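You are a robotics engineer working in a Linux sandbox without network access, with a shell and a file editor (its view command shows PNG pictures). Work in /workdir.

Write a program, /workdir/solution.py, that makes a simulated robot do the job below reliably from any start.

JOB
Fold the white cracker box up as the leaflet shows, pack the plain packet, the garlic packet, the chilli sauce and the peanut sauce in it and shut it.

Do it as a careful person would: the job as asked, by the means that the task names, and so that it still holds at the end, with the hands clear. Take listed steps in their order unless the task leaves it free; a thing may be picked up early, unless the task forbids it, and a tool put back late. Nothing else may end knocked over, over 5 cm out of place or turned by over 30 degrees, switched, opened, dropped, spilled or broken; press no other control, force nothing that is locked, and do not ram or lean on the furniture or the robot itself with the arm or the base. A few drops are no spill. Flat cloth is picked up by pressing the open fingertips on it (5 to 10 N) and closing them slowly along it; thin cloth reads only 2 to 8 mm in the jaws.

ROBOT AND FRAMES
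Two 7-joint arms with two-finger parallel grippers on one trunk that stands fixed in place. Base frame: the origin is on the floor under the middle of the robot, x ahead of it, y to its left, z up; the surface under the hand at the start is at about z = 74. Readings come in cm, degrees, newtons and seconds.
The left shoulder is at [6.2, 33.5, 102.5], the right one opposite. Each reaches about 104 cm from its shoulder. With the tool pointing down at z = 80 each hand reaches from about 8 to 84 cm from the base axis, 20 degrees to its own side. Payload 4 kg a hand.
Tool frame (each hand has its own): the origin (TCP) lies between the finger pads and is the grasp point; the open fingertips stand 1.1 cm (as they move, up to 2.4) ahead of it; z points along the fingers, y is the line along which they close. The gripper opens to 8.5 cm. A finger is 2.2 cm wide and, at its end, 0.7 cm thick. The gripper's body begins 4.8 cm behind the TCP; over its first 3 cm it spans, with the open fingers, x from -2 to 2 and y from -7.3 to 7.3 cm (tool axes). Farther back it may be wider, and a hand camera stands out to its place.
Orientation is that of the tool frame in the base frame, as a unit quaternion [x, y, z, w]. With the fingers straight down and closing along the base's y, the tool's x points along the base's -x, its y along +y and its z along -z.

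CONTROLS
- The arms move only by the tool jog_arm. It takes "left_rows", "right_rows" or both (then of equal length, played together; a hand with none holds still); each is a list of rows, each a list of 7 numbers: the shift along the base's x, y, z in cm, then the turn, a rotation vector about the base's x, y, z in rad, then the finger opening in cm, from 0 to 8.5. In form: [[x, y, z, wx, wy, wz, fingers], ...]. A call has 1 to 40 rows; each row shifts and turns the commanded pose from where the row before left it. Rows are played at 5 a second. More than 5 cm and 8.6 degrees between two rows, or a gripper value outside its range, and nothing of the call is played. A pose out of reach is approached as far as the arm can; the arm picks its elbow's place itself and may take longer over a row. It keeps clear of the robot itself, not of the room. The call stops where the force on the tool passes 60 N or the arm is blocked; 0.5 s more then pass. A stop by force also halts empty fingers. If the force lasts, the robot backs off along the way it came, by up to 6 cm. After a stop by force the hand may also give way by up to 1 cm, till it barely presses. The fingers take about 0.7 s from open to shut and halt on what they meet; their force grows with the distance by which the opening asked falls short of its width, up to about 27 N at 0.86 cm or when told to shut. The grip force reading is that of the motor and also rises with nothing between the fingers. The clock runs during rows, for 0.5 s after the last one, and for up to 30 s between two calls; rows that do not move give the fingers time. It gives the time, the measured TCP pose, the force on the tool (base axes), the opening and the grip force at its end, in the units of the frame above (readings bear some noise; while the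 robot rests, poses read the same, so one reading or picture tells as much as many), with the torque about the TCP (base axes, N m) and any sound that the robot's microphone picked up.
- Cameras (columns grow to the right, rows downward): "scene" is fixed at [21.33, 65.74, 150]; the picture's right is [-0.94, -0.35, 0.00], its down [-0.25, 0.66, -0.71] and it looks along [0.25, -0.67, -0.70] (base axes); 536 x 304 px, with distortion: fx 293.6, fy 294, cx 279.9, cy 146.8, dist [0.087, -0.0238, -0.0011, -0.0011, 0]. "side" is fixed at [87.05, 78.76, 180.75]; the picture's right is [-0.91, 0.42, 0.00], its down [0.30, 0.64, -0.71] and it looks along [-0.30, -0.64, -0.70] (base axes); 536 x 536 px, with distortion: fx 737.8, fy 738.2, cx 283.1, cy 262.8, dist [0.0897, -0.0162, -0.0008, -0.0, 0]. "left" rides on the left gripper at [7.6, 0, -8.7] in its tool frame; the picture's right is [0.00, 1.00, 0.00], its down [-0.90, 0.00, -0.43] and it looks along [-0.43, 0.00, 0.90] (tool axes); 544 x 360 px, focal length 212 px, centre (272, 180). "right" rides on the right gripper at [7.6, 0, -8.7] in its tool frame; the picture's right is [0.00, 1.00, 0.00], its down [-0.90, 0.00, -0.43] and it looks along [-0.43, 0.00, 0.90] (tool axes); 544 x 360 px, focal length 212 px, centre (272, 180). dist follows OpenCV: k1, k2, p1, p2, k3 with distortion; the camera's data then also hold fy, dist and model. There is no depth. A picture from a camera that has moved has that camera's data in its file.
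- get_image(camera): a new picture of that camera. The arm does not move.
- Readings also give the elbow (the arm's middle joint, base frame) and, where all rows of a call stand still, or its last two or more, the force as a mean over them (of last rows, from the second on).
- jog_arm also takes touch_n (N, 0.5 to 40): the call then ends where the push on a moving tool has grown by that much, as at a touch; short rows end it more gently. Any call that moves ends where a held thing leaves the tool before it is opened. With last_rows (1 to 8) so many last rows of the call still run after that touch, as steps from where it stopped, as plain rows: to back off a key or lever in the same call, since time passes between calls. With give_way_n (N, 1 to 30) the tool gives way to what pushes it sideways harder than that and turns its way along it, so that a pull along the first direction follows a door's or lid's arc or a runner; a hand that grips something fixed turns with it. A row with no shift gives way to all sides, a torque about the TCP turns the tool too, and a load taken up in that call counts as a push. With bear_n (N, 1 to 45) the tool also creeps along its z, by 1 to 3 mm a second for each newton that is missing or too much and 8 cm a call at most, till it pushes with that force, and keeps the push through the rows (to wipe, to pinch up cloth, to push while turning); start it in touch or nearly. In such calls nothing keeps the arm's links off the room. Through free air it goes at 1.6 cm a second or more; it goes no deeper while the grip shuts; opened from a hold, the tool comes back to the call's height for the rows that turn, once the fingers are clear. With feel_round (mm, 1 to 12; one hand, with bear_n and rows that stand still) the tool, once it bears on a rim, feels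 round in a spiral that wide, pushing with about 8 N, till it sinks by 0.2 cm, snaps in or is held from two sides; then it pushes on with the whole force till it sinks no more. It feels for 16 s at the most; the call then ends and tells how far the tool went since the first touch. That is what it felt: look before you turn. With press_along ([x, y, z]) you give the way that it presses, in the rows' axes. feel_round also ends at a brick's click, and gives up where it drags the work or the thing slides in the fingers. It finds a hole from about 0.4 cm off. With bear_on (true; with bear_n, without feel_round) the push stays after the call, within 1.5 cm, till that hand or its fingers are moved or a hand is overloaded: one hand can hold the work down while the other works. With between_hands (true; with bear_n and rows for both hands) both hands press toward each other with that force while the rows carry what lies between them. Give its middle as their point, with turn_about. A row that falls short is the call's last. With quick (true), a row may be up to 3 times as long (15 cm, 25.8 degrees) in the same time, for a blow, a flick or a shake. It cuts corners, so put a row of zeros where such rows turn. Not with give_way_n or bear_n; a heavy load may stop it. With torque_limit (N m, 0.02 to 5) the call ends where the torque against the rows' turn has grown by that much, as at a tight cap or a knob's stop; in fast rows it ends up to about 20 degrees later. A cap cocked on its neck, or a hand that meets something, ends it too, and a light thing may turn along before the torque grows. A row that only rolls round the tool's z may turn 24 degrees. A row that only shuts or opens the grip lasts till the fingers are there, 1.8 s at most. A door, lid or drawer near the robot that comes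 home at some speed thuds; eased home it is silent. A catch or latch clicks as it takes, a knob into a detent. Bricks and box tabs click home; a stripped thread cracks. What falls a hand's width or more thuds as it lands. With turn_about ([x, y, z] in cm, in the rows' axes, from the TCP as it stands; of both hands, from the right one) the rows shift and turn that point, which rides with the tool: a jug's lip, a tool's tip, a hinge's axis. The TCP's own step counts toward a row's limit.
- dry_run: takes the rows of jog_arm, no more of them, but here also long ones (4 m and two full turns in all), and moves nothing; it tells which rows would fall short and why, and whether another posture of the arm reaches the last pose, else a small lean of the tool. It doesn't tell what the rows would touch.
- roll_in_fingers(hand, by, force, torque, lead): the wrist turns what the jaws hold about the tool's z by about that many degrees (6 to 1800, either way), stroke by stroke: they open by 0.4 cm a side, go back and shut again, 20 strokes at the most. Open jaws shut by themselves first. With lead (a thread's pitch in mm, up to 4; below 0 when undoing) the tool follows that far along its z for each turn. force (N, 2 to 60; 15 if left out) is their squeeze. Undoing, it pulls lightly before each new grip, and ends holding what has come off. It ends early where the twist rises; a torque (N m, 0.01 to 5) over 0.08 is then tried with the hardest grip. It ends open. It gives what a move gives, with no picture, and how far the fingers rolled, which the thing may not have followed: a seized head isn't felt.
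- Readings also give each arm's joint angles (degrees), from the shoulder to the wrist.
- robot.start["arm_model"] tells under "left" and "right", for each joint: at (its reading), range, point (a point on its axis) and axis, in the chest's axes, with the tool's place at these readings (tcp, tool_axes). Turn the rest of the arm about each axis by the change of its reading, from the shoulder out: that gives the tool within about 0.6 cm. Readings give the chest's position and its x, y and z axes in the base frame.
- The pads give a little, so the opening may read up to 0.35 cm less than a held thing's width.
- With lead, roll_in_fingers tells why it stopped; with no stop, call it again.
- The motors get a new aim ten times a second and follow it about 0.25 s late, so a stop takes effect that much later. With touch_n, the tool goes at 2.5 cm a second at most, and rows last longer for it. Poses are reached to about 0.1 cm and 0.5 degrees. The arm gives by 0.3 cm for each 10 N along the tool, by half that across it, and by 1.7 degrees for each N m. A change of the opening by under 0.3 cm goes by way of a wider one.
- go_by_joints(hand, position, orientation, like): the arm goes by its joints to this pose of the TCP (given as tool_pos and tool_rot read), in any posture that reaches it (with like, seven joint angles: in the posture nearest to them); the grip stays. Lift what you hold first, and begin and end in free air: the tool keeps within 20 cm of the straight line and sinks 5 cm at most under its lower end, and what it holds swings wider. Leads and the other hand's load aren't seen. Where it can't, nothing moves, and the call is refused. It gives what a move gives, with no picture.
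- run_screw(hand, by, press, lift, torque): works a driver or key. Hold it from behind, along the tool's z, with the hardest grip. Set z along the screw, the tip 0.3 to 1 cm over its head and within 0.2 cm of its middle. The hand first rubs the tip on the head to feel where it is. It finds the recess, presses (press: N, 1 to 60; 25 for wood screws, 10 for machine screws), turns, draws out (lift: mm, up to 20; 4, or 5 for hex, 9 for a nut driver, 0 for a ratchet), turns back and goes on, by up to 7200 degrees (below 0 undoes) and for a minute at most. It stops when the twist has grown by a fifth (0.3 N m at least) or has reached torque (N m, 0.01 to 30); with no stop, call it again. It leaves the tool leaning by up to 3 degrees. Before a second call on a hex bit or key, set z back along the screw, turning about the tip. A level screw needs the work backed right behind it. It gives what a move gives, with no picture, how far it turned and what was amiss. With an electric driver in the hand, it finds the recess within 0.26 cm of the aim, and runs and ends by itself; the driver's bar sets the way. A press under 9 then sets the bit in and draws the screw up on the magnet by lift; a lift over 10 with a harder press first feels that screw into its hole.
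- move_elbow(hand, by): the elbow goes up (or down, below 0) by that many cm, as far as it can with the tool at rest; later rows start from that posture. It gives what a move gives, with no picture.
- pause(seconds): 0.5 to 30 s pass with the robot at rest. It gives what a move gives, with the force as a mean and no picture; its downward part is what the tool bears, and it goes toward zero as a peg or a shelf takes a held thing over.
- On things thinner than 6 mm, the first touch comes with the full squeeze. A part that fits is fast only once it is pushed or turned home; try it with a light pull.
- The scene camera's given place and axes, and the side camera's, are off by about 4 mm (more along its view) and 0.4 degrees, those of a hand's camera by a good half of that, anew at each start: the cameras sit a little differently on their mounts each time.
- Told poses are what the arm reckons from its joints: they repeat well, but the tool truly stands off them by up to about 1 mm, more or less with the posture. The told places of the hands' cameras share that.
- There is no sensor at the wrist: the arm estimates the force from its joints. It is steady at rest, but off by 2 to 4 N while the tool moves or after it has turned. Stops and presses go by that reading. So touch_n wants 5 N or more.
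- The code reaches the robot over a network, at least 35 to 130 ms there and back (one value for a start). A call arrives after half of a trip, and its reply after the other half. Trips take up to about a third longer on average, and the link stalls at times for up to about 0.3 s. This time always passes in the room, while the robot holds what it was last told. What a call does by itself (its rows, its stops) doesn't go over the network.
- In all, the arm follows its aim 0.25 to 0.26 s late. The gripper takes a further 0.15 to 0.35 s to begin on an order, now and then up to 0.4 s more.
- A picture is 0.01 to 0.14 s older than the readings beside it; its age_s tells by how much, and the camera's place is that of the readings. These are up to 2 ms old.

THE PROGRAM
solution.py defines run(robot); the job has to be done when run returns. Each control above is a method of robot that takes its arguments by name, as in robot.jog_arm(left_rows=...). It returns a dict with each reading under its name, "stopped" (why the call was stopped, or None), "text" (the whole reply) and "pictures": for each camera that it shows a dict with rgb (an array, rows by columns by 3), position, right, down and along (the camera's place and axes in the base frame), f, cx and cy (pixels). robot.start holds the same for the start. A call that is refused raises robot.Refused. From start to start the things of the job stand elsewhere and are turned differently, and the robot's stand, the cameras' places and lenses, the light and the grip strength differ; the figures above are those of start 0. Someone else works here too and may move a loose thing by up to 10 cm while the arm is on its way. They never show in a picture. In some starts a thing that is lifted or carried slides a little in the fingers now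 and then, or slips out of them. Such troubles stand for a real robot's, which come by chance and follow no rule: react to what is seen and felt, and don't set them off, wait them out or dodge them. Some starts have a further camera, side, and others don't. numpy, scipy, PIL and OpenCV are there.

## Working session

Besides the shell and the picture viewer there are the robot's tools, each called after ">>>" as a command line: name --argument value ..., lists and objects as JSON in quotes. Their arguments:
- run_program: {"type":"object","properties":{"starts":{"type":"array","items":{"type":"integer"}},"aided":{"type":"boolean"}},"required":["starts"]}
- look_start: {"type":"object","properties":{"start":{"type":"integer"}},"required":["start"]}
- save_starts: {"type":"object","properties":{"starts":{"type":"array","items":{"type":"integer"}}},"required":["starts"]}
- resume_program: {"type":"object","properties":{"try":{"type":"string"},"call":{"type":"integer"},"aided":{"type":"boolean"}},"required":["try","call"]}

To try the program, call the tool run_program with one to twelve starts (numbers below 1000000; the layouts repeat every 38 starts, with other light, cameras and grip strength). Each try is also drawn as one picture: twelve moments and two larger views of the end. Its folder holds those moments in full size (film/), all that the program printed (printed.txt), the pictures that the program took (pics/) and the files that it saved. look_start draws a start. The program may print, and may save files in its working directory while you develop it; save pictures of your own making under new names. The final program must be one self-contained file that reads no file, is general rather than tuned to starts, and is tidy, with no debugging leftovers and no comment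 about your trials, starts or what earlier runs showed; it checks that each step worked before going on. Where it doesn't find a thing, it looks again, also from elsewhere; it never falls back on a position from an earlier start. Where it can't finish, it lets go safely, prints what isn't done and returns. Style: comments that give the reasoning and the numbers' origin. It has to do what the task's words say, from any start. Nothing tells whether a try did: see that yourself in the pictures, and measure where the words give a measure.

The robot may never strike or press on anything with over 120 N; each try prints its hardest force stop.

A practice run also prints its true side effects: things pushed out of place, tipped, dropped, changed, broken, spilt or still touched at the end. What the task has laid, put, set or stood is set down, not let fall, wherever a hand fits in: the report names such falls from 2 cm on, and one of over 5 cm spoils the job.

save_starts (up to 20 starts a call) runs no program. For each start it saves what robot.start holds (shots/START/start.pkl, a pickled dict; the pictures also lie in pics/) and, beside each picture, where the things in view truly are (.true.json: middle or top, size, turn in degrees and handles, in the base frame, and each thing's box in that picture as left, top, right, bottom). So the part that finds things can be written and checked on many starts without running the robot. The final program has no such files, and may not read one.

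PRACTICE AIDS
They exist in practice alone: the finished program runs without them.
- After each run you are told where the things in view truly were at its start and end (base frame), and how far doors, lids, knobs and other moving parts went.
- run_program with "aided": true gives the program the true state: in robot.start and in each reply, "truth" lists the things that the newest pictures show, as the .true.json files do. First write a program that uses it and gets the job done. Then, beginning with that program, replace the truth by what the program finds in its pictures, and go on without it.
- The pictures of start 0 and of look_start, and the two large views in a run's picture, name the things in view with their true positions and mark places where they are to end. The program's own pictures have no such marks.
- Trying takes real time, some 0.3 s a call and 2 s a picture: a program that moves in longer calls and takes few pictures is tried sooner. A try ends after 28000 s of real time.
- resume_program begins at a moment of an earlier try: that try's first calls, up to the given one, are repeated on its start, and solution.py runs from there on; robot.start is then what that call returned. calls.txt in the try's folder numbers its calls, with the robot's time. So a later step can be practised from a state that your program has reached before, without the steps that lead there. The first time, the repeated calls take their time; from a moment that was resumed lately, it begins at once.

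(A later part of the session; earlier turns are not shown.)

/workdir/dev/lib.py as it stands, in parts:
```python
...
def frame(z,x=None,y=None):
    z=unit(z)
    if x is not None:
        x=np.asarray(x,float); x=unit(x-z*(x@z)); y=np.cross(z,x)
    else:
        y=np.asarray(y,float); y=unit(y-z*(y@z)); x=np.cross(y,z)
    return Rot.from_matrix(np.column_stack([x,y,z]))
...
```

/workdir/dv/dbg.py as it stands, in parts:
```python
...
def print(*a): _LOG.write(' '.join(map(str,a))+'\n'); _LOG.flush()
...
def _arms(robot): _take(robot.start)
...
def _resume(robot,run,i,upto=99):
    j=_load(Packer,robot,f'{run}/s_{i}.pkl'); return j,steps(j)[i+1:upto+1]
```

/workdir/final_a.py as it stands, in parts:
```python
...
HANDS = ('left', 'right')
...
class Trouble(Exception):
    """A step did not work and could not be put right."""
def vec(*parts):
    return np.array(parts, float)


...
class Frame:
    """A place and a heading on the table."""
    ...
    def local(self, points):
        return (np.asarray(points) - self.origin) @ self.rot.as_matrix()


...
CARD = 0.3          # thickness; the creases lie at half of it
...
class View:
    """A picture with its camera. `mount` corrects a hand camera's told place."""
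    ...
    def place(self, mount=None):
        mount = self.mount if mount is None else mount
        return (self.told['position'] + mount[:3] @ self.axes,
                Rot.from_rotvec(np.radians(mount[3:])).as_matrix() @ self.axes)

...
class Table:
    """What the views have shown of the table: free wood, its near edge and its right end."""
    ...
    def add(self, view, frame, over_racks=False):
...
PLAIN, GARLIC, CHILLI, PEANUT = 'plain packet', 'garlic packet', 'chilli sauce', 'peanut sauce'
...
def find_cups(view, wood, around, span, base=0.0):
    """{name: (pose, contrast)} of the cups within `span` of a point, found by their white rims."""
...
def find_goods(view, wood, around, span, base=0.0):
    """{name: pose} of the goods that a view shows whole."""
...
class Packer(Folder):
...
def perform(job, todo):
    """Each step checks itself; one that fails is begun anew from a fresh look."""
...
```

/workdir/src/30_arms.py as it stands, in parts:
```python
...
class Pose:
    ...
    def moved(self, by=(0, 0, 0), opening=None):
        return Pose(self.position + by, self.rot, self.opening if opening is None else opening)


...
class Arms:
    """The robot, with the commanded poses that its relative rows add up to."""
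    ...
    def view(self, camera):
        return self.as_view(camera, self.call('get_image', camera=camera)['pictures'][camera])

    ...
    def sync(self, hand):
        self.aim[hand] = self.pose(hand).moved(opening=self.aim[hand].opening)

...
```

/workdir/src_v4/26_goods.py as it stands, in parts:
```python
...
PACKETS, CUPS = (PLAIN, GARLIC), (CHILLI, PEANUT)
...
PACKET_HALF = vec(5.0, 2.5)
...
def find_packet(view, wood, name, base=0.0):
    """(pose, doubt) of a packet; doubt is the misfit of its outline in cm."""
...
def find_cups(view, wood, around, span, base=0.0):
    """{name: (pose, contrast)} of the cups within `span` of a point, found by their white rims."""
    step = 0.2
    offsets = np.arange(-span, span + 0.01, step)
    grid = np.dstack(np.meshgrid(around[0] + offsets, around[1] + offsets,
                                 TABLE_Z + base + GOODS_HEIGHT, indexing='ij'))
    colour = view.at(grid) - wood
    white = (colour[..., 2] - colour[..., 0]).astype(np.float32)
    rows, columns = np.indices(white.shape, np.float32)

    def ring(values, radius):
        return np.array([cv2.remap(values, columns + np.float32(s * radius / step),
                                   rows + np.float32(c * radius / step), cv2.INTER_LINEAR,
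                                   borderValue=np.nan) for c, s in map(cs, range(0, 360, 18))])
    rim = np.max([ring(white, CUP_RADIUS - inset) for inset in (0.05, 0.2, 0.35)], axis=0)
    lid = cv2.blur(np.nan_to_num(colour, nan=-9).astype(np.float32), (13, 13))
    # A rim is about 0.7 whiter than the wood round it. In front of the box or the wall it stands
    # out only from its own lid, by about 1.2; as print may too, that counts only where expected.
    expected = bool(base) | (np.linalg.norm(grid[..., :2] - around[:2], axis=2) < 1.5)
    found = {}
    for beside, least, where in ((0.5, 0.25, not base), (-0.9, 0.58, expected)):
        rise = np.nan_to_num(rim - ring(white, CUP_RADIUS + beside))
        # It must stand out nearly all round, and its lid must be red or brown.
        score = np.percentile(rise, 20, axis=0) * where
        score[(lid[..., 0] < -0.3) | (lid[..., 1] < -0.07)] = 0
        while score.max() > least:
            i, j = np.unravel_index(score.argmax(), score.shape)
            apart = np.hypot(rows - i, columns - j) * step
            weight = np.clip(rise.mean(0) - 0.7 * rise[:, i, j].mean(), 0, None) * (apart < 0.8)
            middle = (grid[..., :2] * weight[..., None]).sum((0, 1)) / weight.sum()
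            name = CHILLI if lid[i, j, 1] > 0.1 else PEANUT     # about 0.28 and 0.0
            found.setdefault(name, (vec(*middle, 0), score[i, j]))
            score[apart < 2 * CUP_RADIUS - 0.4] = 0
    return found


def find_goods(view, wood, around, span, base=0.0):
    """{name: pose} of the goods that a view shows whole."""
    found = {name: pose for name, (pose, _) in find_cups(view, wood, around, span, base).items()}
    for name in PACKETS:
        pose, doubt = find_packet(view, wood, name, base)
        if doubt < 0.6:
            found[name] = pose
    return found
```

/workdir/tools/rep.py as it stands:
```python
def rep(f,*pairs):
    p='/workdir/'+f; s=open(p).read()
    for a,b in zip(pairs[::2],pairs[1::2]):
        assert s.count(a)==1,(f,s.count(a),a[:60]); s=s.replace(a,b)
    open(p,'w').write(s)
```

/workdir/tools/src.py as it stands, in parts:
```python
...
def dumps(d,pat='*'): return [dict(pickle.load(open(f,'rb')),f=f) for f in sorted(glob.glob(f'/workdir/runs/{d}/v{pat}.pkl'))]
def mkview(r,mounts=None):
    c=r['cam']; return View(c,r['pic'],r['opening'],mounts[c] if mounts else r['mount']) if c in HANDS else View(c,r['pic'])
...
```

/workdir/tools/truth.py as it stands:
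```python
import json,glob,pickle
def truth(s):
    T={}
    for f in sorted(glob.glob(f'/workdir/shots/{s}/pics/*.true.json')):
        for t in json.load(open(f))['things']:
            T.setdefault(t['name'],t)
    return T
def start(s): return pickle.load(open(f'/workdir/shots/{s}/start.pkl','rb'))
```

```bash
cd /workdir && md5sum solution.py final_a.py && ls runs/094_start2052 runs/094_start2052/film && ls runs/094_start2052/pics | tail -14 && tail -42 runs/094_start2052/calls.txt | cut -c1-150
```

```text
c8a6cbe9ba9c4d27df1328a3938d5ec8  solution.py
c8a6cbe9ba9c4d27df1328a3938d5ec8  final_a.py
runs/094_start2052:
calls.txt
film
film.png
pics
printed.txt
solution.py

runs/094_start2052/film:
00_0s.png
01_35s.png
02_59s.png
03_95s.png
04_126s.png
05_183s.png
06_235s.png
07_330s.png
08_413s.png
09_578s.png
10_683s.png
11_760s.png
374_right.json
374_right.png
384_right.json
384_right.png
386_right.json
386_right.png
388_right.json
388_right.png
399_right.json
399_right.png
404_right.json
404_right.png
425_right.json
425_right.png
334 671.3 s jog_arm
335 672.7 s jog_arm
336 674.5 s jog_arm
337 674.6 s get_image
338 678.1 s jog_arm
339 678.2 s get_image
340 679.7 s jog_arm
341 679.8 s get_image
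342 681.0 s jog_arm
343 683.4 s jog_arm
344 685.7 s jog_arm
345 689.5 s jog_arm
346 693.5 s jog_arm
347 695.5 s jog_arm
348 696.6 s jog_arm
349 698.1 s jog_arm
350 699.1 s jog_arm
351 699.2 s get_image
352 708.2 s go_by_joints
353 709.0 s jog_arm
354 713.5 s go_by_joints
355 714.9 s jog_arm
356 715.0 s get_image
357 717.2 s jog_arm
358 718.8 s jog_arm
359 720.2 s jog_arm
360 721.5 s jog_arm
361 725.8 s jog_arm
362 727.8 s jog_arm
363 729.6 s jog_arm
364 730.5 s jog_arm
365 731.5 s jog_arm
366 733.1 s jog_arm
367 734.9 s jog_arm
368 743.5 s pause
369 747.6 s jog_arm
370 749.0 s jog_arm
371 751.0 s jog_arm
372 752.2 s jog_arm
373 753.9 s jog_arm
374 759.5 s pause
375 759.6 s get_image
```

```bash
cd /workdir && mkdir -p view && python3 - <<'EOF'
import glob,cv2,numpy as np
tiles=[]
for d in sorted(glob.glob('runs/094_start*')):
    ps=sorted(glob.glob(d+'/pics/*.png'),key=lambda p:int(p.split('/')[-1].split('_')[0]))
    for p in (ps[-3],ps[-1]):
        im=cv2.resize(cv2.imread(p),(340,225),interpolation=cv2.INTER_AREA)
        cv2.putText(im,d[-4:],(4,16),0,0.55,(0,255,255),2)
        tiles.append(im)
cv2.imwrite('view/a.png',np.vstack([np.hstack(tiles[i:i+4]) for i in range(0,24,4)]))
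EOF
```

```text
(no output)
```

View /workdir/view/a.png

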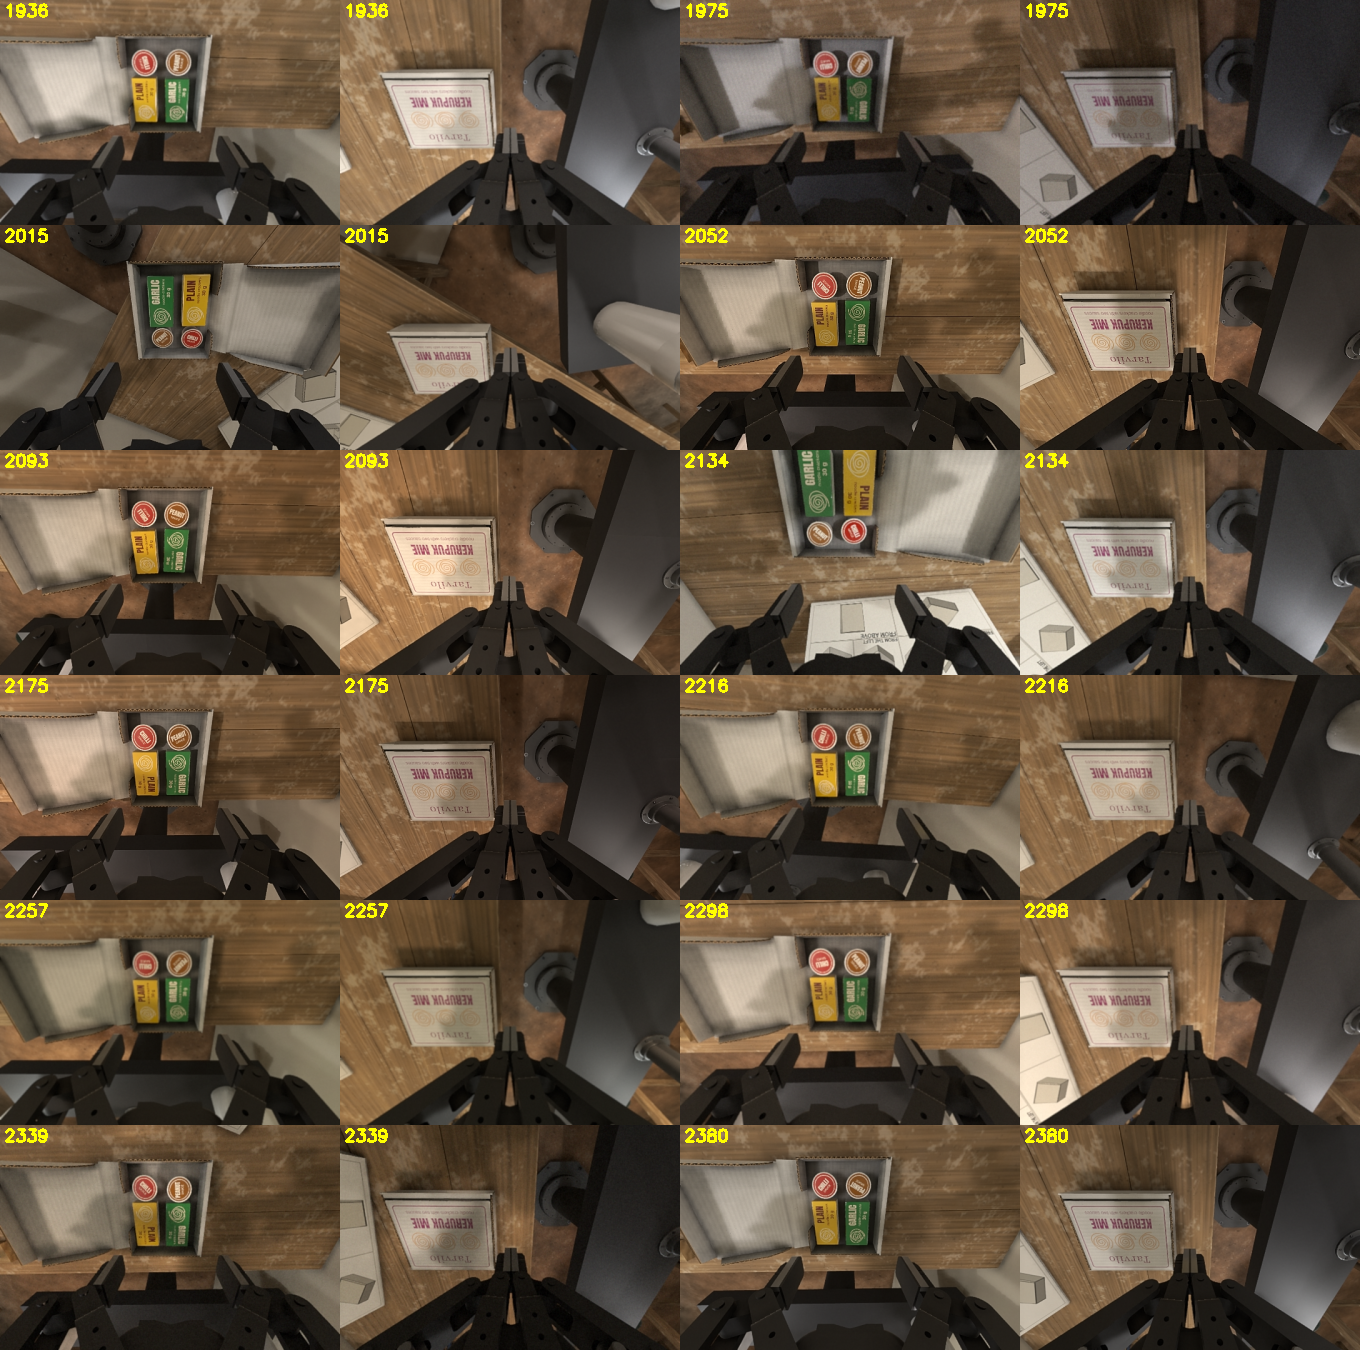

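```bash
cd /workdir && python3 - <<'EOF'
import glob,cv2,numpy as np
tiles=[]
for s,a,b in (('1975',-11,-3),('2134',-15,-7),('2175',-15,-3)):
    d='runs/094_start'+s
    ps=sorted(glob.glob(d+'/pics/*.png'),key=lambda p:int(p.split('/')[-1].split('_')[0]))
    for p in ps[a:b]:
        im=cv2.resize(cv2.imread(p),(340,225),interpolation=cv2.INTER_AREA)
        cv2.putText(im,s+' '+p.split('/')[-1][:5],(4,16),0,0.55,(0,255,255),2)
        tiles.append(im)
cv2.imwrite('view/a.png',np.vstack([np.hstack(tiles[i:i+4]) for i in range(0,len(tiles),4)]))
EOF
```

```text
(no output)
```

View /workdir/view/a.png

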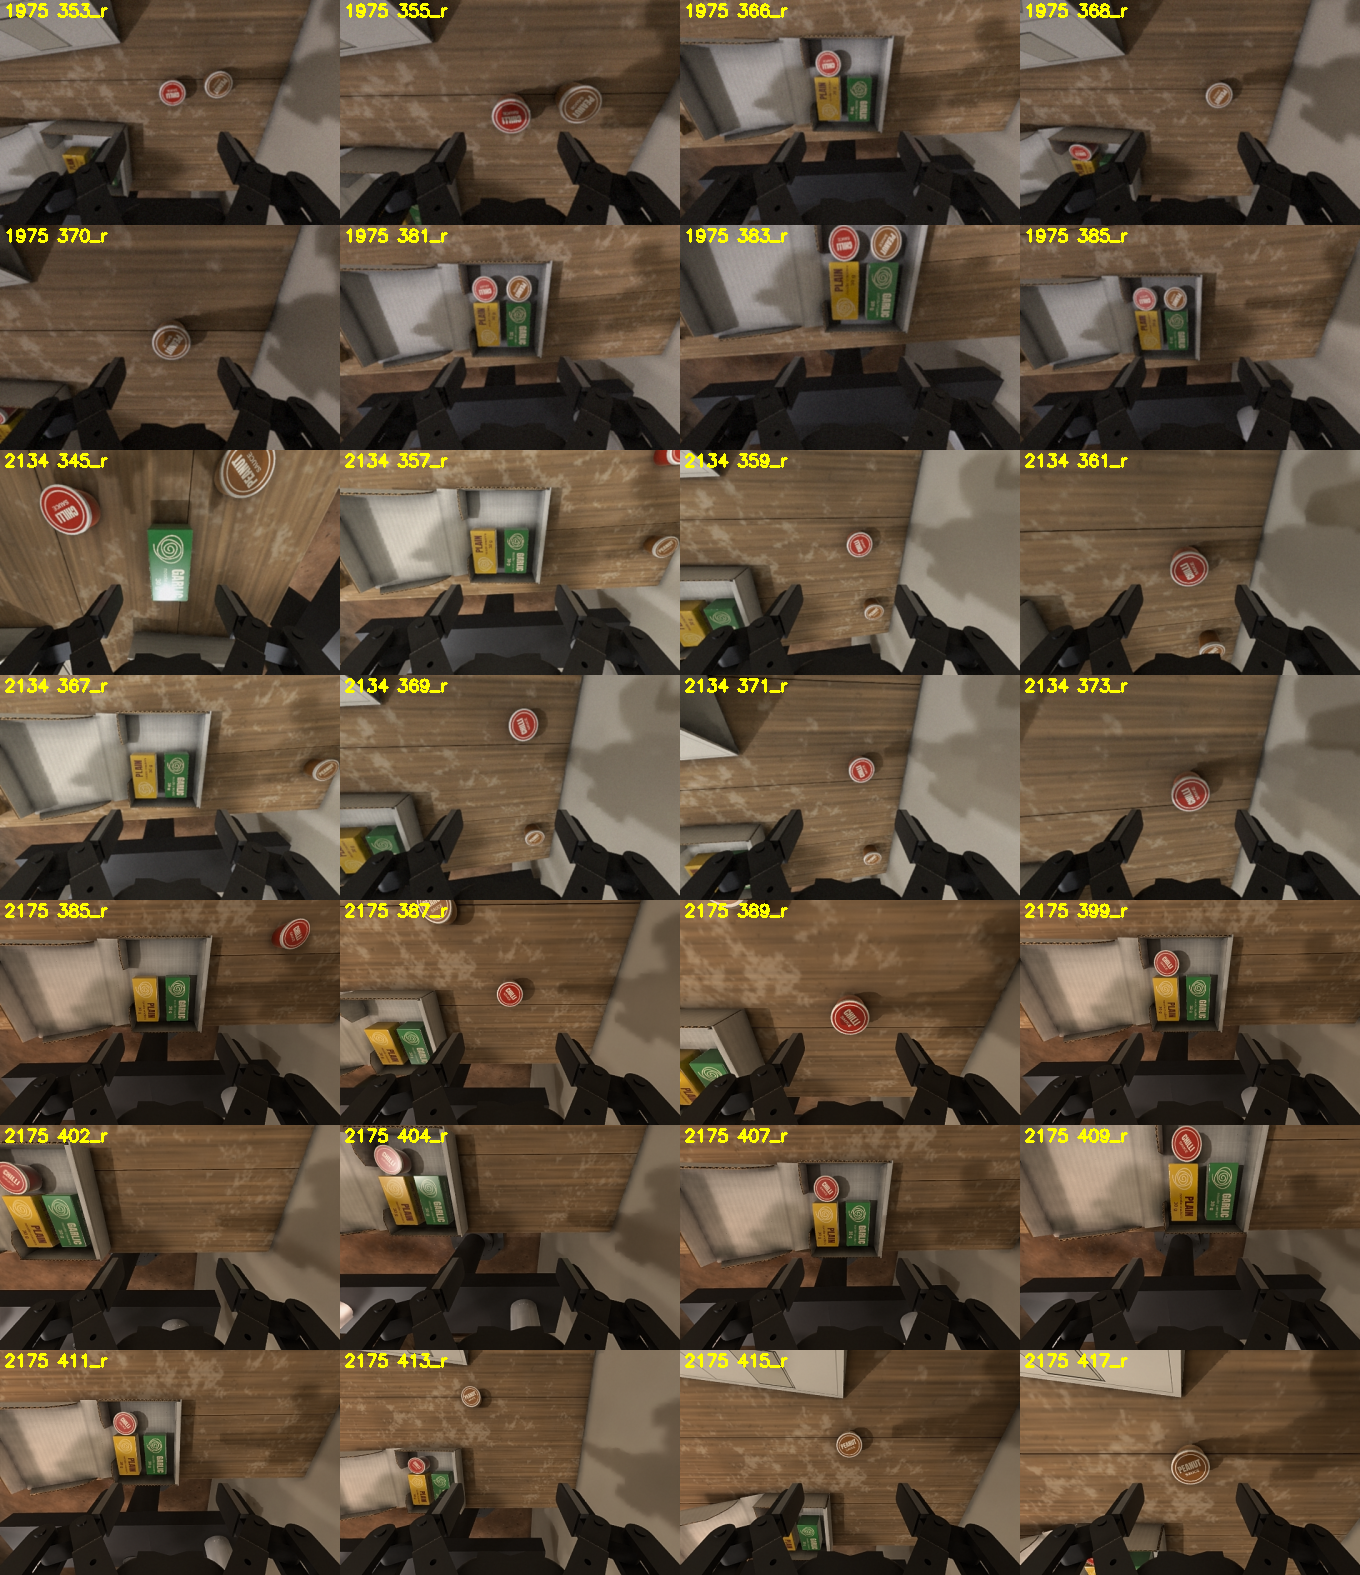

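```bash
cd /workdir && cat tools/t19.py | head -50; cat runs/094_start1975/pics/381_right.json; ls runs/094_start1975/pics | grep png | head -20 | tr '\n' ' '; sed -n 1,40p tools/src.py
```

```text
"""cups: old against new, misses and false finds"""
from src import *
import os
from multiprocessing import Pool
s=open('/tmp/26_old.py').read(); exec(s[s.index('def find_cups'):s.index('def find_goods')].replace('def find_cups','def old_cups'))
def one(d):
    out=[]; p=f'/workdir/runs/{d}/s_0.pkl'
    if not os.path.exists(p): p=f'/workdir/runs/{d}/s_1.pkl'
    if not os.path.exists(p): return out
    S=pickle.load(open(p,'rb'))
    for r in dumps(d,'*'):
        if r['cam'] not in HANDS or r['opening']<8 or r['cam'] not in S['table']['colour']: continue
        v=mkview(r); wood=S['table']['colour'][r['cam']]; eye=v.place()[0]; k=r['f'].split('/v')[1][:3]
        T={n:np.array(r['T'][n]['centre']) for n in CUPS if n in r['T']}
        on={n:c for n,c in T.items() if c[2]<75.85}
        near=[c for c in on.values() if np.linalg.norm(c-eye)<30]
        if int(k)<25: a,span=eye,34
        elif near: a,span=near[0],14
        else: continue
        for i,f in enumerate((old_cups,find_cups)):
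            g=f(v,wood,a,span)
            for n in CUPS:
                vis=n in on and n in r['truth'] and np.abs(on[n]-a)[:2].max()<span-4 and np.isfinite(v.at((outline(n,vec(*on[n][:2],0))+UP*3.4)[None])).all()
                e=np.linalg.norm(g[n][0][:2]-T[n][:2]) if n in g and n in T else np.nan
                if vis or n in g: out.append((i,vis,e,f'{d}/{k}{n[0]}'))
    return out
if __name__=='__main__':
    ds=[os.path.basename(d) for p in sys.argv[1:] for d in sorted(glob.glob(f'/workdir/runs/{p}*'))]
    R=sum(Pool(2).map(one,ds),[])
    for i in(0,1):
        Q=[r for r in R if r[0]==i]; e=np.array([r[2] for r in Q if r[1]])
        print(len(e),'missed',[r[3] for r in Q if r[1] and np.isnan(r[2])],'err',np.nanpercentile(e,(50,95,99)),'false',[(r[3],round(r[2],1)) for r in Q if r[2]>1])
{"position": [53.3, -9.65, 104.8], "right": [-0.0739, -0.9973, 0.0043], "down": [-0.9022, 0.0686, 0.4259], "along": [-0.4249, 0.0276, -0.9048], "f": 212.3, "cx": 272.0, "cy": 180.0, "age_s": 0.017}000_left.png 000_right.png 000_scene.png 000_side.png 006_left.png 010_left.png 013_left.png 017_right.png 021_right.png 022_scene.png 024_right.png 031_right.png 037_left.png 053_left.png 060_left.png 067_left.png 072_right.png 079_left.png 094_left.png 102_right.png import glob,sys
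sys.path.insert(0,'/workdir/tools')
exec(''.join(open(f).read() for f in sorted(glob.glob('/workdir/src/*.py'))))
from truth import truth,start
np.set_printoptions(precision=2,suppress=True,linewidth=200)
def truepose(T):
    b=T['white cracker box']; p={k.replace('white cracker box ',''):np.array(v['pivot'][:2]) for k,v in T.items() if 'pivot' in v}
    yaw=b['yaw']
    if 'inner wall' in p and 'lid' in p: d=p['lid']-p['inner wall']; yaw=np.degrees(np.arctan2(d[1],d[0]))-90
    return vec(*b['centre'][:2],yaw)
import pickle
def dumps(d,pat='*'): return [dict(pickle.load(open(f,'rb')),f=f) for f in sorted(glob.glob(f'/workdir/runs/{d}/v{pat}.pkl'))]
def mkview(r,mounts=None):
    c=r['cam']; return View(c,r['pic'],r['opening'],mounts[c] if mounts else r['mount']) if c in HANDS else View(c,r['pic'])
def tile(ims,n=3,name='a'):
    H=max(i.shape[0] for i in ims); W=max(i.shape[1] for i in ims); ims=[cv2.copyMakeBorder(np.ascontiguousarray(i),0,H-i.shape[0],0,W-i.shape[1],0) for i in ims]
    while len(ims)%n: ims.append(ims[0]*0)
    cv2.imwrite(f'/workdir/view/{name}.png',np.vstack([np.hstack(ims[i:i+n]) for i in range(0,len(ims),n)])[:,:,::-1])
def overlay(v,frame,angles,reach=3):
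    im=v.told['rgb'].copy(); im[np.isnan(v.colour[...,0])]//=2
    i,f,px,n,found,seen=card_edges(v,card_faces(frame,angles),reach)
    for p,a,b in zip(px,found,seen):
        if b: cv2.circle(im,tuple(map(int,p)),1,(0,255,0) if a else (255,0,0),-1)
    return im
```

```bash
cd /workdir/tools && export OMP_NUM_THREADS=1 OPENBLAS_NUM_THREADS=1 && cat > t20.py <<'EOF'
from src import *
import json
def load(d,k):
    p=glob.glob(f'/workdir/runs/{d}/pics/{k:03d}_*t.png')[0]; pic=json.load(open(p[:-3]+'json'))
    pic['position']=np.array(pic['position']); pic['rgb']=cv2.imread(p)[:,:,::-1].copy()
    return View(p[:-4].split('_')[-1],pic,8.5)
def nums(d,cam='right'): return sorted(int(p.split('/')[-1][:3]) for p in glob.glob(f'/workdir/runs/{d}/pics/*_{cam}.png'))
def wood_of(d,pose):
    t=Table()
    for k in nums(d)[1:4]: t.add(load(d,k),Frame(*pose)); print(k,t.colour)
    return t.colour['right']
if __name__=='__main__':
    d='094_start1975'; w=wood_of(d,(49.8,-3.7,8))
    for k in nums(d)[-8:-2]:
        print(k,find_cups(load(d,k),w,vec(45.7,-7.8,74),10,CARD))
    d='094_start2175'; w=wood_of(d,(47.7,-4.5,-5))
    for k in nums(d)[3:5]:
        v=load(d,k); print(k,find_cups(v,w,v.place()[0],34))
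    for k in [k for k in nums(d) if 340<k<390]:
        v=load(d,k); print(k,v.place()[0],find_cups(v,w,v.place()[0]-(7,0,0),22))
EOF
python3 t20.py
```

```text
17 {'right': array([ 0.5 , -0.02,  4.6 ], dtype=float32)}
21 {'right': array([ 0.51, -0.02,  4.52], dtype=float32)}
24 {'right': array([ 0.51, -0.02,  4.42], dtype=float32)}
368 {}
370 {}
381 {'chilli sauce': (array([51.08, -4.72,  0.  ]), np.float32(0.83571684))}
383 {'chilli sauce': (array([51.05, -4.6 ,  0.  ]), np.float32(1.3050084))}
385 {}
387 {'chilli sauce': (array([51.09, -4.69,  0.  ]), np.float32(0.8570149)), 'peanut sauce': (array([ 50.68, -11.29,   0.  ]), np.float32(0.5882435))}
17 {'right': array([ 0.69, -0.03,  4.43], dtype=float32)}
21 {'right': array([ 0.73, -0.03,  4.18], dtype=float32)}
24 {'right': array([ 0.68, -0.04,  4.38], dtype=float32)}
24 {'chilli sauce': (array([ 56.18, -33.24,   0.  ]), np.float32(0.9144565)), 'peanut sauce': (array([ 69.61, -22.81,   0.  ]), np.float32(0.74275374))}
31 {}
346 [ 54.01 -10.16 104.8 ] {}
348 [ 44.91 -41.68 100.81] {'chilli sauce': (array([ 56.05, -33.42,   0.  ]), np.float32(0.76883537))}
350 [ 44.92 -41.86  91.82] {'chilli sauce': (array([ 56.  , -33.55,   0.  ]), np.float32(0.46624163)), 'peanut sauce': (array([ 44.37, -31.82,   0.  ]), np.float32(0.2793392))}
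354 [ 45.13 -41.72 100.78] {'chilli sauce': (array([ 56.05, -33.41,   0.  ]), np.float32(0.73569083))}
356 [ 45.16 -41.73  91.66] {'chilli sauce': (array([ 56.  , -33.49,   0.  ]), np.float32(0.45953086)), 'peanut sauce': (array([ 44.48, -31.69,   0.  ]), np.float32(0.26149312))}
368 [ 54.01 -10.58 104.75] {}
371 [ 61.25 -46.72 101.94] {'chilli sauce': (array([ 56.15, -33.45,   0.  ]), np.float32(0.8688471))}
373 [ 60.82 -48.04  92.8 ] {}
385 [ 54.04 -10.61 104.78] {}
387 [ 63.69 -33.5  100.74] {'chilli sauce': (array([ 56.18, -33.24,   0.  ]), np.float32(0.81358445))}
389 [ 63.83 -33.43  91.69] {'chilli sauce': (array([ 56.22, -33.25,   0.  ]), np.float32(0.6724285))}
```

```bash
cd /workdir/tools && export OMP_NUM_THREADS=1 OPENBLAS_NUM_THREADS=1 && cat > t21.py <<'EOF'
"""cups: scores of true and false candidates, on the table and in the box"""
from src import *
import os
from multiprocessing import Pool
s=open('/workdir/src/26_goods.py').read(); s=s[s.index('def find_cups'):s.index('def find_goods')]
s=s.replace('def find_cups','def cands').replace('(0.5, 0.25, not base), (-0.9, 0.58, expected)','(0.5, 0.15, not base), (-0.9, 0.25, expected)').replace('found = {}','found = []').replace("found.setdefault(name, (vec(*middle, 0), score[i, j]))","found.append((name,middle,score[i,j],beside,lid[i,j]))")
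exec(s)
def one(d):
    out=[]; p=f'/workdir/runs/{d}/s_0.pkl'
    if not os.path.exists(p): p=f'/workdir/runs/{d}/s_1.pkl'
    if not os.path.exists(p): return out
    S=pickle.load(open(p,'rb'))
    for r in dumps(d,'*'):
        if r['cam'] not in HANDS or r['opening']<8 or r['cam'] not in S['table']['colour']: continue
        v=mkview(r); wood=S['table']['colour'][r['cam']]; eye=v.place()[0]; k=r['f'].split('/v')[1][:3]
        T={n:np.array(r['T'][n]['centre']) for n in CUPS+PACKETS if n in r['T']}
        box=np.array(r['T']['white cracker box']['centre'])
        if int(k)>250 and np.linalg.norm((box-eye)[:2])<14 and eye[2]>99: a,span,base=box,10,CARD
        elif int(k)>250: a,span,base=eye-(7,0,0),18,0
        elif 20<int(k)<25: a,span,base=eye,34,0
        else: continue
        pk={n:find_packet(v,wood,n,base) for n in PACKETS}
        for n,m,sc,b,lid in cands(v,wood,a,span,base):
            e={o:np.linalg.norm(m-c[:2]) for o,c in T.items()}; o=min(e,key=e.get)
            on=any(q<0.6 and (np.abs(Frame(*p).local((*m,0))[:2])<PACKET_HALF+1).all() for p,q in pk.values())
            out.append((f'{d}/{k}',base>0,n,float(sc),b,o,e[o],on,lid))
    return out
if __name__=='__main__':
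    ds=[os.path.basename(d) for p in sys.argv[1:] for d in sorted(glob.glob(f'/workdir/runs/{p}*'))]
    R=sum(Pool(2).map(one,ds),[]); pickle.dump(R,open('/tmp/cups.pkl','wb'))
    for inbox in (True,False):
        Q=[r for r in R if r[1]==inbox and (inbox or r[4]>0)]
        for n in CUPS:
            t=[r for r in Q if r[2]==n and r[5]==n and r[6]<1]; print('box' if inbox else 'table',n,len(t),np.percentile([r[3] for r in t],(0,2,10,50)),'lid',np.percentile([r[8] for r in t],(0,100),axis=0).ravel())
        f=sorted([r for r in Q if not(r[5]==r[2] and r[6]<1)],key=lambda r:-r[3]); print(' false',len(f))
        for r in f[:14]: print('  ',r[0],r[2][:6],round(r[3],2),r[5][:6],round(r[6],1),'on packet' if r[7] else '',r[8])
EOF
time python3 t21.py 077 088 093
```

```text
box chilli sauce 79 [0.77 0.87 0.97 1.11] lid [ 0.02  0.22 -0.02  0.52  0.33  0.56]
box peanut sauce 39 [0.46 0.55 0.72 1.05] lid [ 0.01 -0.04 -0.21  0.25  0.01  0.48]
 false 4
   093_start1666/304 peanut 0.37 plain  5.4 on packet [-0.03 -0.07 -0.86]
   088_start1240/308 peanut 0.36 plain  5.5 on packet [-0.02 -0.06 -0.7 ]
   088_start960/335 peanut 0.32 chilli 4.0  [-0.25  0.03 -0.86]
   093_start1627/291 peanut 0.31 plain  5.5 on packet [-0.04 -0.06 -0.72]
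table chilli sauce 141 [0.17 0.3  0.59 0.79] lid [-0.22  0.16 -0.57  0.84  0.34  0.48]
table peanut sauce 146 [0.25 0.29 0.57 0.82] lid [-0.23 -0.07 -0.31  0.31  0.05  0.46]
 false 40
   088_start1081/307 peanut 0.34 plain  2.7 on packet [-0.21 -0.03  0.75]
   088_start921/295 peanut 0.3 plain  2.4 on packet [-0.29  0.02  0.62]
   088_start921/301 peanut 0.3 plain  2.4 on packet [-0.27  0.01  0.54]
   088_start1081/302 peanut 0.28 plain  2.7 on packet [-0.24 -0.02  0.82]
   077_start659/304 peanut 0.21 garlic 8.7  [-0.11  0.01  0.01]
   093_start1627/350 peanut 0.21 peanut 8.9  [-0.14  0.01  0.24]
   088_start881/297 peanut 0.21 chilli 13.7  [-0.23  0.01  0.2 ]
   088_start842/329 peanut 0.2 garlic 13.3  [-0.13 -0.01  0.06]
   093_start1627/312 peanut 0.2 garlic 10.4  [-0.13  0.01  0.25]
   093_start1549/285 peanut 0.2 plain  10.5  [-0.13  0.01  0.21]
   093_start1627/348 peanut 0.2 peanut 9.4  [-0.13  0.01  0.14]
   088_start1240/327 peanut 0.2 peanut 7.8  [-0.11  0.01 -0.05]
   093_start1627/346 peanut 0.19 peanut 9.7  [-0.13  0.01  0.21]
   093_start1549/283 peanut 0.19 plain  10.8  [-0.13  0.01  0.25]
real	0m24.489s
user	0m37.479s
sys	0m1.529s
```

```bash
cd /workdir && export OMP_NUM_THREADS=1 OPENBLAS_NUM_THREADS=1 && cp src/26_goods.py /tmp/26_a.py && python3 - <<'EOF'
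import sys; sys.path.insert(0,'tools')
from rep import rep
rep('src/26_goods.py',
'''    """{name: (pose, contrast)} of the cups within `span` of a point, found by their white rims."""''',
'''    """{name: pose} of the cups within `span` of a point, found by their white rims."""''',
'''    # out only from its own lid, by about 1.2; as print may too, that counts only where expected.
''','''    # out only from its own lid, by 0.5 to 1.3; as print may too, that counts only where expected.
''',
'(-0.9, 0.58, expected)','(-0.9, 0.35, expected)',
'''        # It must stand out nearly all round, and its lid must be red or brown.
''','''        # It must stand out nearly all round, and its lid must be red or brown, not a dark gap.
''',
'''        score[(lid[..., 0] < -0.3) | (lid[..., 1] < -0.07)] = 0
''','''        score[(lid < (-0.3, -0.07, -0.65)).any(2)] = 0
''',
"found.setdefault(name, (vec(*middle, 0), score[i, j]))","found.setdefault(name, vec(*middle, 0))",
'''    found = {name: pose for name, (pose, _) in find_cups(view, wood, around, span, base).items()}
    for name in PACKETS:
        pose, doubt = find_packet(view, wood, name, base)
        if doubt < 0.6:
            found[name] = pose
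''','''    found = find_cups(view, wood, around, span, base)
    for name in PACKETS:
        pose, doubt = find_packet(view, wood, name, base)
        if doubt < 0.6:
            # In glare, the spiral that is printed on a packet looks like a cup's rim.
            found = {other: place for other, place in found.items() if other in PACKETS
                     or (np.abs(Frame(*pose).local(place)[:2]) > PACKET_HALF).any()}
            found[name] = pose
''')
EOF
grep -n "find_cups" src/*.py dv/*.py; cd tools; cat > t22.py <<'EOF'
"""find_goods: old against new"""
from src import *
import os
from multiprocessing import Pool
s=open('/tmp/26_a.py').read(); exec(s[s.index('def find_cups'):].replace('find_cups','old_cups').replace('def find_goods','def old_goods'))
def one(d):
    out=[]; p=f'/workdir/runs/{d}/s_0.pkl'
    if not os.path.exists(p): p=f'/workdir/runs/{d}/s_1.pkl'
    if not os.path.exists(p): return out
    S=pickle.load(open(p,'rb'))
    for r in dumps(d,'*'):
        if r['cam'] not in HANDS or r['opening']<8 or r['cam'] not in S['table']['colour']: continue
        v=mkview(r); wood=S['table']['colour'][r['cam']]; eye=v.place()[0]; k=r['f'].split('/v')[1][:3]
        T={n:np.array(r['T'][n]['centre']) for n in CUPS+PACKETS if n in r['T']}
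        box=np.array(r['T']['white cracker box']['centre']); jobs=[]
        if int(k)>250 and np.linalg.norm((box-eye)[:2])<14 and eye[2]>99: jobs=[(box,10,CARD)]
        elif int(k)>250:
            c=min(T.values(),key=lambda c:np.linalg.norm((c-eye)[:2]+(5,0)))
            if c[2]<75.85: jobs=[(c,14,0),(c+(6,3,0),14,0)]     # also: the thing has been moved
        elif 20<int(k)<25: jobs=[(eye,34,0)]
        for a,span,base in jobs:
            for i,f in enumerate((old_goods,find_goods)):
                for n,p in f(v,wood,a,span,base).items():
                    if n in CUPS and n in T: out.append((i,base>0,np.linalg.norm(p[:2]-T[n][:2]),f'{d}/{k}{n[0]}'))
    return out
if __name__=='__main__':
    ds=[os.path.basename(d) for p in sys.argv[1:] for d in sorted(glob.glob(f'/workdir/runs/{p}*'))]
    R=sum(Pool(2).map(one,ds),[])
    for b in (0,1):
        for i in(0,1):
            Q=[r for r in R if r[0]==i and r[1]==b]; print('box' if b else 'table','new' if i else 'old','true',sum(r[2]<1 for r in Q),'false',[(r[3],round(r[2],1)) for r in Q if r[2]>=1])
EOF
time python3 t22.py 077 088 093; python3 t20.py | grep -v "right'" | cut -c1-150
```

```text
src/26_goods.py:70:def find_cups(view, wood, around, span, base=0.0):
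src/26_goods.py:108:    found = find_cups(view, wood, around, span, base)
table old true 513 false [('088_start1081/302p', np.float64(25.0)), ('088_start1081/302p', np.float64(25.0)), ('088_start1081/307p', np.float64(25.1)), ('088_start1081/307p', np.float64(25.1)), ('088_start921/295p', np.float64(26.6)), ('088_start921/295p', np.float64(26.6)), ('088_start921/301p', np.float64(26.5)), ('088_start921/301p', np.float64(26.5))]
table new true 513 false []
box old true 117 false []
box new true 118 false []
368 {}
370 {}
381 {'chilli sauce': array([51.08, -4.72,  0.  ]), 'peanut sauce': array([ 50.65, -11.32,   0.  ])}
383 {'chilli sauce': array([51.05, -4.6 ,  0.  ]), 'peanut sauce': array([ 50.64, -11.2 ,   0.  ])}
385 {'chilli sauce': array([51.11, -4.77,  0.  ]), 'peanut sauce': array([ 50.72, -11.35,   0.  ])}
387 {'chilli sauce': array([51.09, -4.69,  0.  ]), 'peanut sauce': array([ 50.68, -11.29,   0.  ])}
24 {'chilli sauce': array([ 56.18, -33.24,   0.  ]), 'peanut sauce': array([ 69.61, -22.81,   0.  ])}
31 {}
346 [ 54.01 -10.16 104.8 ] {}
348 [ 44.91 -41.68 100.81] {'chilli sauce': array([ 56.05, -33.42,   0.  ])}
350 [ 44.92 -41.86  91.82] {'chilli sauce': array([ 56.  , -33.55,   0.  ]), 'peanut sauce': array([ 44.37, -31.82,   0.  ])}
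354 [ 45.13 -41.72 100.78] {'chilli sauce': array([ 56.05, -33.41,   0.  ])}
356 [ 45.16 -41.73  91.66] {'chilli sauce': array([ 56.  , -33.49,   0.  ]), 'peanut sauce': array([ 44.48, -31.69,   0.  ])}
368 [ 54.01 -10.58 104.75] {}
371 [ 61.25 -46.72 101.94] {'chilli sauce': array([ 56.15, -33.45,   0.  ])}
373 [ 60.82 -48.04  92.8 ] {}
385 [ 54.04 -10.61 104.78] {}
387 [ 63.69 -33.5  100.74] {'chilli sauce': array([ 56.18, -33.24,   0.  ])}
389 [ 63.83 -33.43  91.69] {'chilli sauce': array([ 56.22, -33.25,   0.  ])}
real	0m52.229s
user	1m32.616s
sys	0m1.262s
```

```bash
cd /workdir && export OMP_NUM_THREADS=1 OPENBLAS_NUM_THREADS=1 && (cd tools; python3 - <<'EOF'
from t20 import *
d='094_start2175'; w=vec(.68,-.04,4.38)
for k in (350,356): print(k,find_goods(load(d,k),w,vec(44.3,-34.2,0),14))
EOF
); cat dv/dbg.py | cut -c1-200; echo ----; cat dv/e2.py dv/zz.py dv/all.py; grep "== 1[6-9]\|== 2" runs/093_start1391/log.txt; grep -A3 "FAIL 18" runs/093_start1627/log.txt | cut -c1-250
```

```text
350 {'plain packet': array([ 44.49, -34.31, -85.44])}
356 {'plain packet': array([ 44.52, -34.26, -85.38])}
import re as _re, pickle as _pk, builtins as _bi, time as _time
np.set_printoptions(precision=2, suppress=True, linewidth=200)
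_LOG=open('log.txt','w')
def print(*a): _LOG.write(' '.join(map(str,a))+'\n'); _LOG.flush()
SHORT={'left side':'LS','right side':'RS','left front ear':'LFE','right front ear':'RFE','left back ear':'LBE','right back ear':'RBE','front wall':'FW','wall top':'WT','inner wall':'IW','back wall':'B
MINE={('side',-1):'LS',('side',1):'RS',('front ear',-1):'LFE',('front ear',1):'RFE',('back ear',-1):'LBE',('back ear',1):'RBE','front':'FW','top':'WT','inner':'IW','back':'BW','lid':'LID',('wing',-1):
_D=dict(T={},new={},seen={},n=0,job=None,depth=0)
_call=Arms.call
def _take(r):
    if r.get('truth'):
        tr=r['truth']; tr=tr['things'] if isinstance(tr,dict) else tr
        _D['new']={t['name'].replace('white cracker box ',''):t for t in tr}; _D['T'].update(_D['new'])
def _dcall(self,name,**a):
    try: r=_call(self,name,**a)
    except Trouble as e: print('  REFUSED',name,str(e)[:250]); raise
    _D['n']+=1
    for l in r.get('text','').split('\n'):
        if l and not _re.match(r'(left|right)_|chest|time|(left|right) joints allow|taken|stops so far',l): print('  TEXT',_D['n'],l[:110],*[_f(self.force(h),0) for h in HANDS if 'stop' in l])
    _take(r)
    if name=='get_image':
        c=a['camera']; p=r['pictures'][c]; j=_D['job']
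        _pk.dump(dict(cam=c,pic=p,truth=_D['new'],T=_D['T'],opening=self.state.get(c+'_opening'),mount=self.mount.get(c),joints={h:self.state[h+'_joint angles'] for h in HANDS},frame=j and j.frame and
    return r
Arms.call=_dcall
def _truepose(T=None):
    T=T or _D['new']; b=T.get('white cracker box')
    if not b: return None
    p={k:np.array(v['pivot'][:2]) for k,v in T.items() if 'pivot' in v}; yaw=b['yaw']
    for a,c,o in(('left side','right side',0),('front wall','back wall',90)):
        if a in p and c in p: d=p[c]-p[a]; yaw=np.clip(np.degrees(np.arctan2(d[1],d[0]))-o,b['yaw']-.5,b['yaw']+.5); break
    return vec(*b['centre'][:2],yaw)
def _changes():
    t=_D['new']; out=[]
    for k,v in SHORT.items():
        if k in t and abs(t[k]['now']-_D['seen'].get(k,0))>2.5: _D['seen'][k]=t[k]['now']; out.append(f"{v}={t[k]['now']:.0f}")
    return ' '.join(out)
_f=lambda v,n=1:','.join(f'{x:.{n}f}' for x in v)
def _err(j):
    p=_truepose()
    return '' if p is None or j.frame is None else 'e(%s)'%_f(j.frame.pose-p)
def _trace(cls,name,show):
    old=getattr(cls,name)
    def new(self,*a,**k):
        _D['job']=self
        try: r=old(self,*a,**k)
        except Trouble as e: raise
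        s=show(self,r,*a,**k)
        if s is not None: print(f"{_D['n']} {name}",s,_changes())
        return r
    setattr(cls,name,new)
_fit=fit_box
def fit_box(*a,**k): r=_fit(*a,**k); _D['fit']=r[2:]; return r
def _hand(j,h): return f"{h[0]}({_f(j.tip(h))}) F({_f(j.frame.rot.inv().apply(j.arms.force(h)),0)})"
_trace(Bench,'look',lambda j,r,h,*c: f"{h[0]} {_err(j)} {_D['fit'][0]}/{_D['fit'][1]} "+' '.join(f"{MINE[n]}~{j.angles[n]:.0f}" for n in c))
_trace(Bench,'survey',lambda j,r: f"t={j.arms.state['time']:.0f} {_f(j.frame.pose)} {_err(j)} table {_f(j.table.frame.pose)} goods {len(j.goods)}")
_trace(Bench,'best_place',lambda j,r,*a,**k: f"{_f(j.frame.pose,0)} -> {_f(r.pose,0)}")
_trace(Bench,'pin',lambda j,r,h,*a: _hand(j,h))
_ea=ear_angle
def ear_angle(*a): r=_ea(*a); print('  ear~',r); return r
for _n in 'lift_edge lift_front fold_over tip_front catch_front roll_front seat_front'.split(): _trace(Folder,_n,lambda j,r,*a,**k:_err(j))
def _save(j,tag):
    _pk.dump(dict(frame=j.frame.pose,angles=j.angles,springy=j.springy,holding=j.holding,roles=(j.remote,j.fore,j.aft,j.packer),goods=j.goods,wall=0,table=dict(vars(j.table),frame=j.table.frame.pose),
def _load(cls,robot,path):
    S=_pk.load(open('/workdir/runs/'+path,'rb')); robot.start['arm_model']=S['model']; j=cls(robot); _D['job']=j; _D['n']=S['n']
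    j.frame=Frame(*S['frame']); j.angles=S['angles']; j.springy=S['springy']; j.holding=S['holding']; j.remote,j.fore,j.aft,j.packer=S.get('roles',(False,'right','left','right')); vars(j.table).update
    j.arms.aim={h:Pose(p,Rot.from_quat(q),g) for h,(p,q,g) in S['aim'].items()}; return j
def _arms(robot): _take(robot.start)
def _gerr(j,n):
    t=_D['new'].get(n)
    if not t or n not in j.goods: return f'{n[:2]}?'
    g=j.goods[n]; tp=_truepose(_D['T']); L=Frame(*tp).local(np.array(t['centre']))
    return f"{n[:2]} err({_f(g[:2]-t['centre'][:2])}"+(f",{wrap(g[2]-t['yaw'],180):.0f}" if n in PACKETS else '')+f") true in box({_f(L)}"+(f",{wrap(t['yaw']-tp[2],180):.0f}" if n in PACKETS else '')+
_trace(Packer,'notice',lambda j,r,n: f"{_gerr(j,n)}")
_trace(Packer,'plan_grip',lambda j,r,n: f"{n} {_f(r[0])} way {r[1][0]}")
_trace(Packer,'pick',lambda j,r,n,g: f"g={j.arms.pose(j.packer).opening:.2f} {j.arms.state[j.packer+'_grip_force']:.0f}N")
_trace(Packer,'carry',lambda j,r,n,d: f"g={j.arms.pose(j.packer).opening:.2f} {_gerr(j,n)[-28:]}")
_trace(Packer,'set_down',lambda j,r,n,d: f"{_err(j)}")

_steps=steps
def steps(j):
    _D['job']=j
    def wrapped(i,m):
        def f(*a):
            try: m(*a)
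            except Trouble: print(_D['n'],'FAIL',i,_err(j),_changes()); raise
            print(f"{_D['n']} == {i} {m.__name__ if m.__name__!='new' else 'survey'} t={j.arms.state['time']:.0f}",_err(j),_changes()); _save(j,i)
        return f
    return [(w,wrapped(i,m),*a) for i,(w,m,*a) in enumerate(_steps(j))]
def _resume(robot,run,i,upto=99):
    j=_load(Packer,robot,f'{run}/s_{i}.pkl'); return j,steps(j)[i+1:upto+1]
----
def _tr(j):
    old=Arms.jog
    def jog(self,hand,*p,**k):
        if k.get('touch_n')!=16: return old(self,hand,*p,**k)
        for q in p:
            old(self,hand,q,step=1.4); T=_D['new']
            print(_hand(j,hand),' '.join(f"{v}={T[k]['now']:.1f}" for k,v in SHORT.items() if k in T and v in('LS','LBE','RS','RBE','LFE','RFE')),_err(j))
    Arms.jog=jog
def run(robot):
    _arms(robot); j,st=_resume(robot,'088_start1279',3,8)
    globals().update(ATTEMPTS=1); _tr(j)
    perform(j,st)
_run=run
def run(robot):
    import traceback
    try: _arms(robot); _run(robot)
    except Trouble as e: print('GAVE UP',str(e)[:100])
    except Exception: print('CRASH',traceback.format_exc()[-900:])
_run0=run
def run(robot):
    _run0(robot); j=_D['job']; j.arms.wait(20); print('wait',_D['new'].get('lid',{}).get('now'))
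56 == 2 place_for_walls t=108 e(0.1,-0.0,0.1) 
273 == 16 raise_lid t=559 e(0.2,-0.0,0.4) 
293 == 17 pack t=607 e(0.2,-0.0,0.5) 
307 == 18 pack t=630 e(0.2,-0.1,0.6) 
321 == 19 pack t=656 e(0.2,-0.0,0.6) 
336 == 20 pack t=683 e(0.2,-0.0,0.5) 
336 == 21 check_goods t=683 e(0.2,-0.0,0.5) 
360 == 22 shut t=742 e(0.1,0.1,0.2) 
300 FAIL 18 e(-0.0,-0.1,0.1) 
Could not pack the garlic packet: a move of the right hand ended early: stopped in row 13 (right hand): the held thing left the tool; the commanded pose is now the measured one.
304 look r e(-0.1,-0.0,0.1) 91/130  
306 look r e(0.0,-0.1,0.2) 89/105  
```

```bash
cd /workdir && cat > dv/e3.py <<'EOF'
DROPS={PLAIN:-8.6,GARLIC:-6.8,CHILLI:-7.2,PEANUT:-9.5}
def _show(j,n):
    t=_D['T'].get(n); print('  STATE',n,{k:v for k,v in t.items() if k in('centre','yaw','tilt','size','tipped')},'local',_f(j.frame.local(np.array(t['centre']))))
def _drops(j):
    old=Arms.jog; todo=dict(DROPS); cur=[None]; oc=Packer.carry
    def carry(self,n,d): cur[0]=n; return oc(self,n,d)
    Packer.carry=carry
    def jog(self,hand,*p,**k):
        if k.get('swing')!=6 or cur[0] not in todo: return old(self,hand,*p,**k)
        y=todo.pop(cur[0]); ys=[j.frame.local(q.position)[1] for q in p]; i=int(np.searchsorted(ys,y)); t=(y-ys[i-1])/(ys[i]-ys[i-1])
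        q=Pose(p[i-1].position*(1-t)+p[i].position*t,p[i].rot,p[i].opening)
        old(self,hand,*p[:i],q,**k); self.carrying=False; old(self,hand,q.moved(opening=6.2),still=4); self.sync(hand)
        self.view(hand); _show(j,cur[0]); raise Trouble('dropped for practice')
    Arms.jog=jog
def run(robot):
    _arms(robot); j,st=_resume(robot,'093_start1391',16,22)
    _drops(j); perform(j,st)
EOF
./build e3.py
```

```text
(no output)
```

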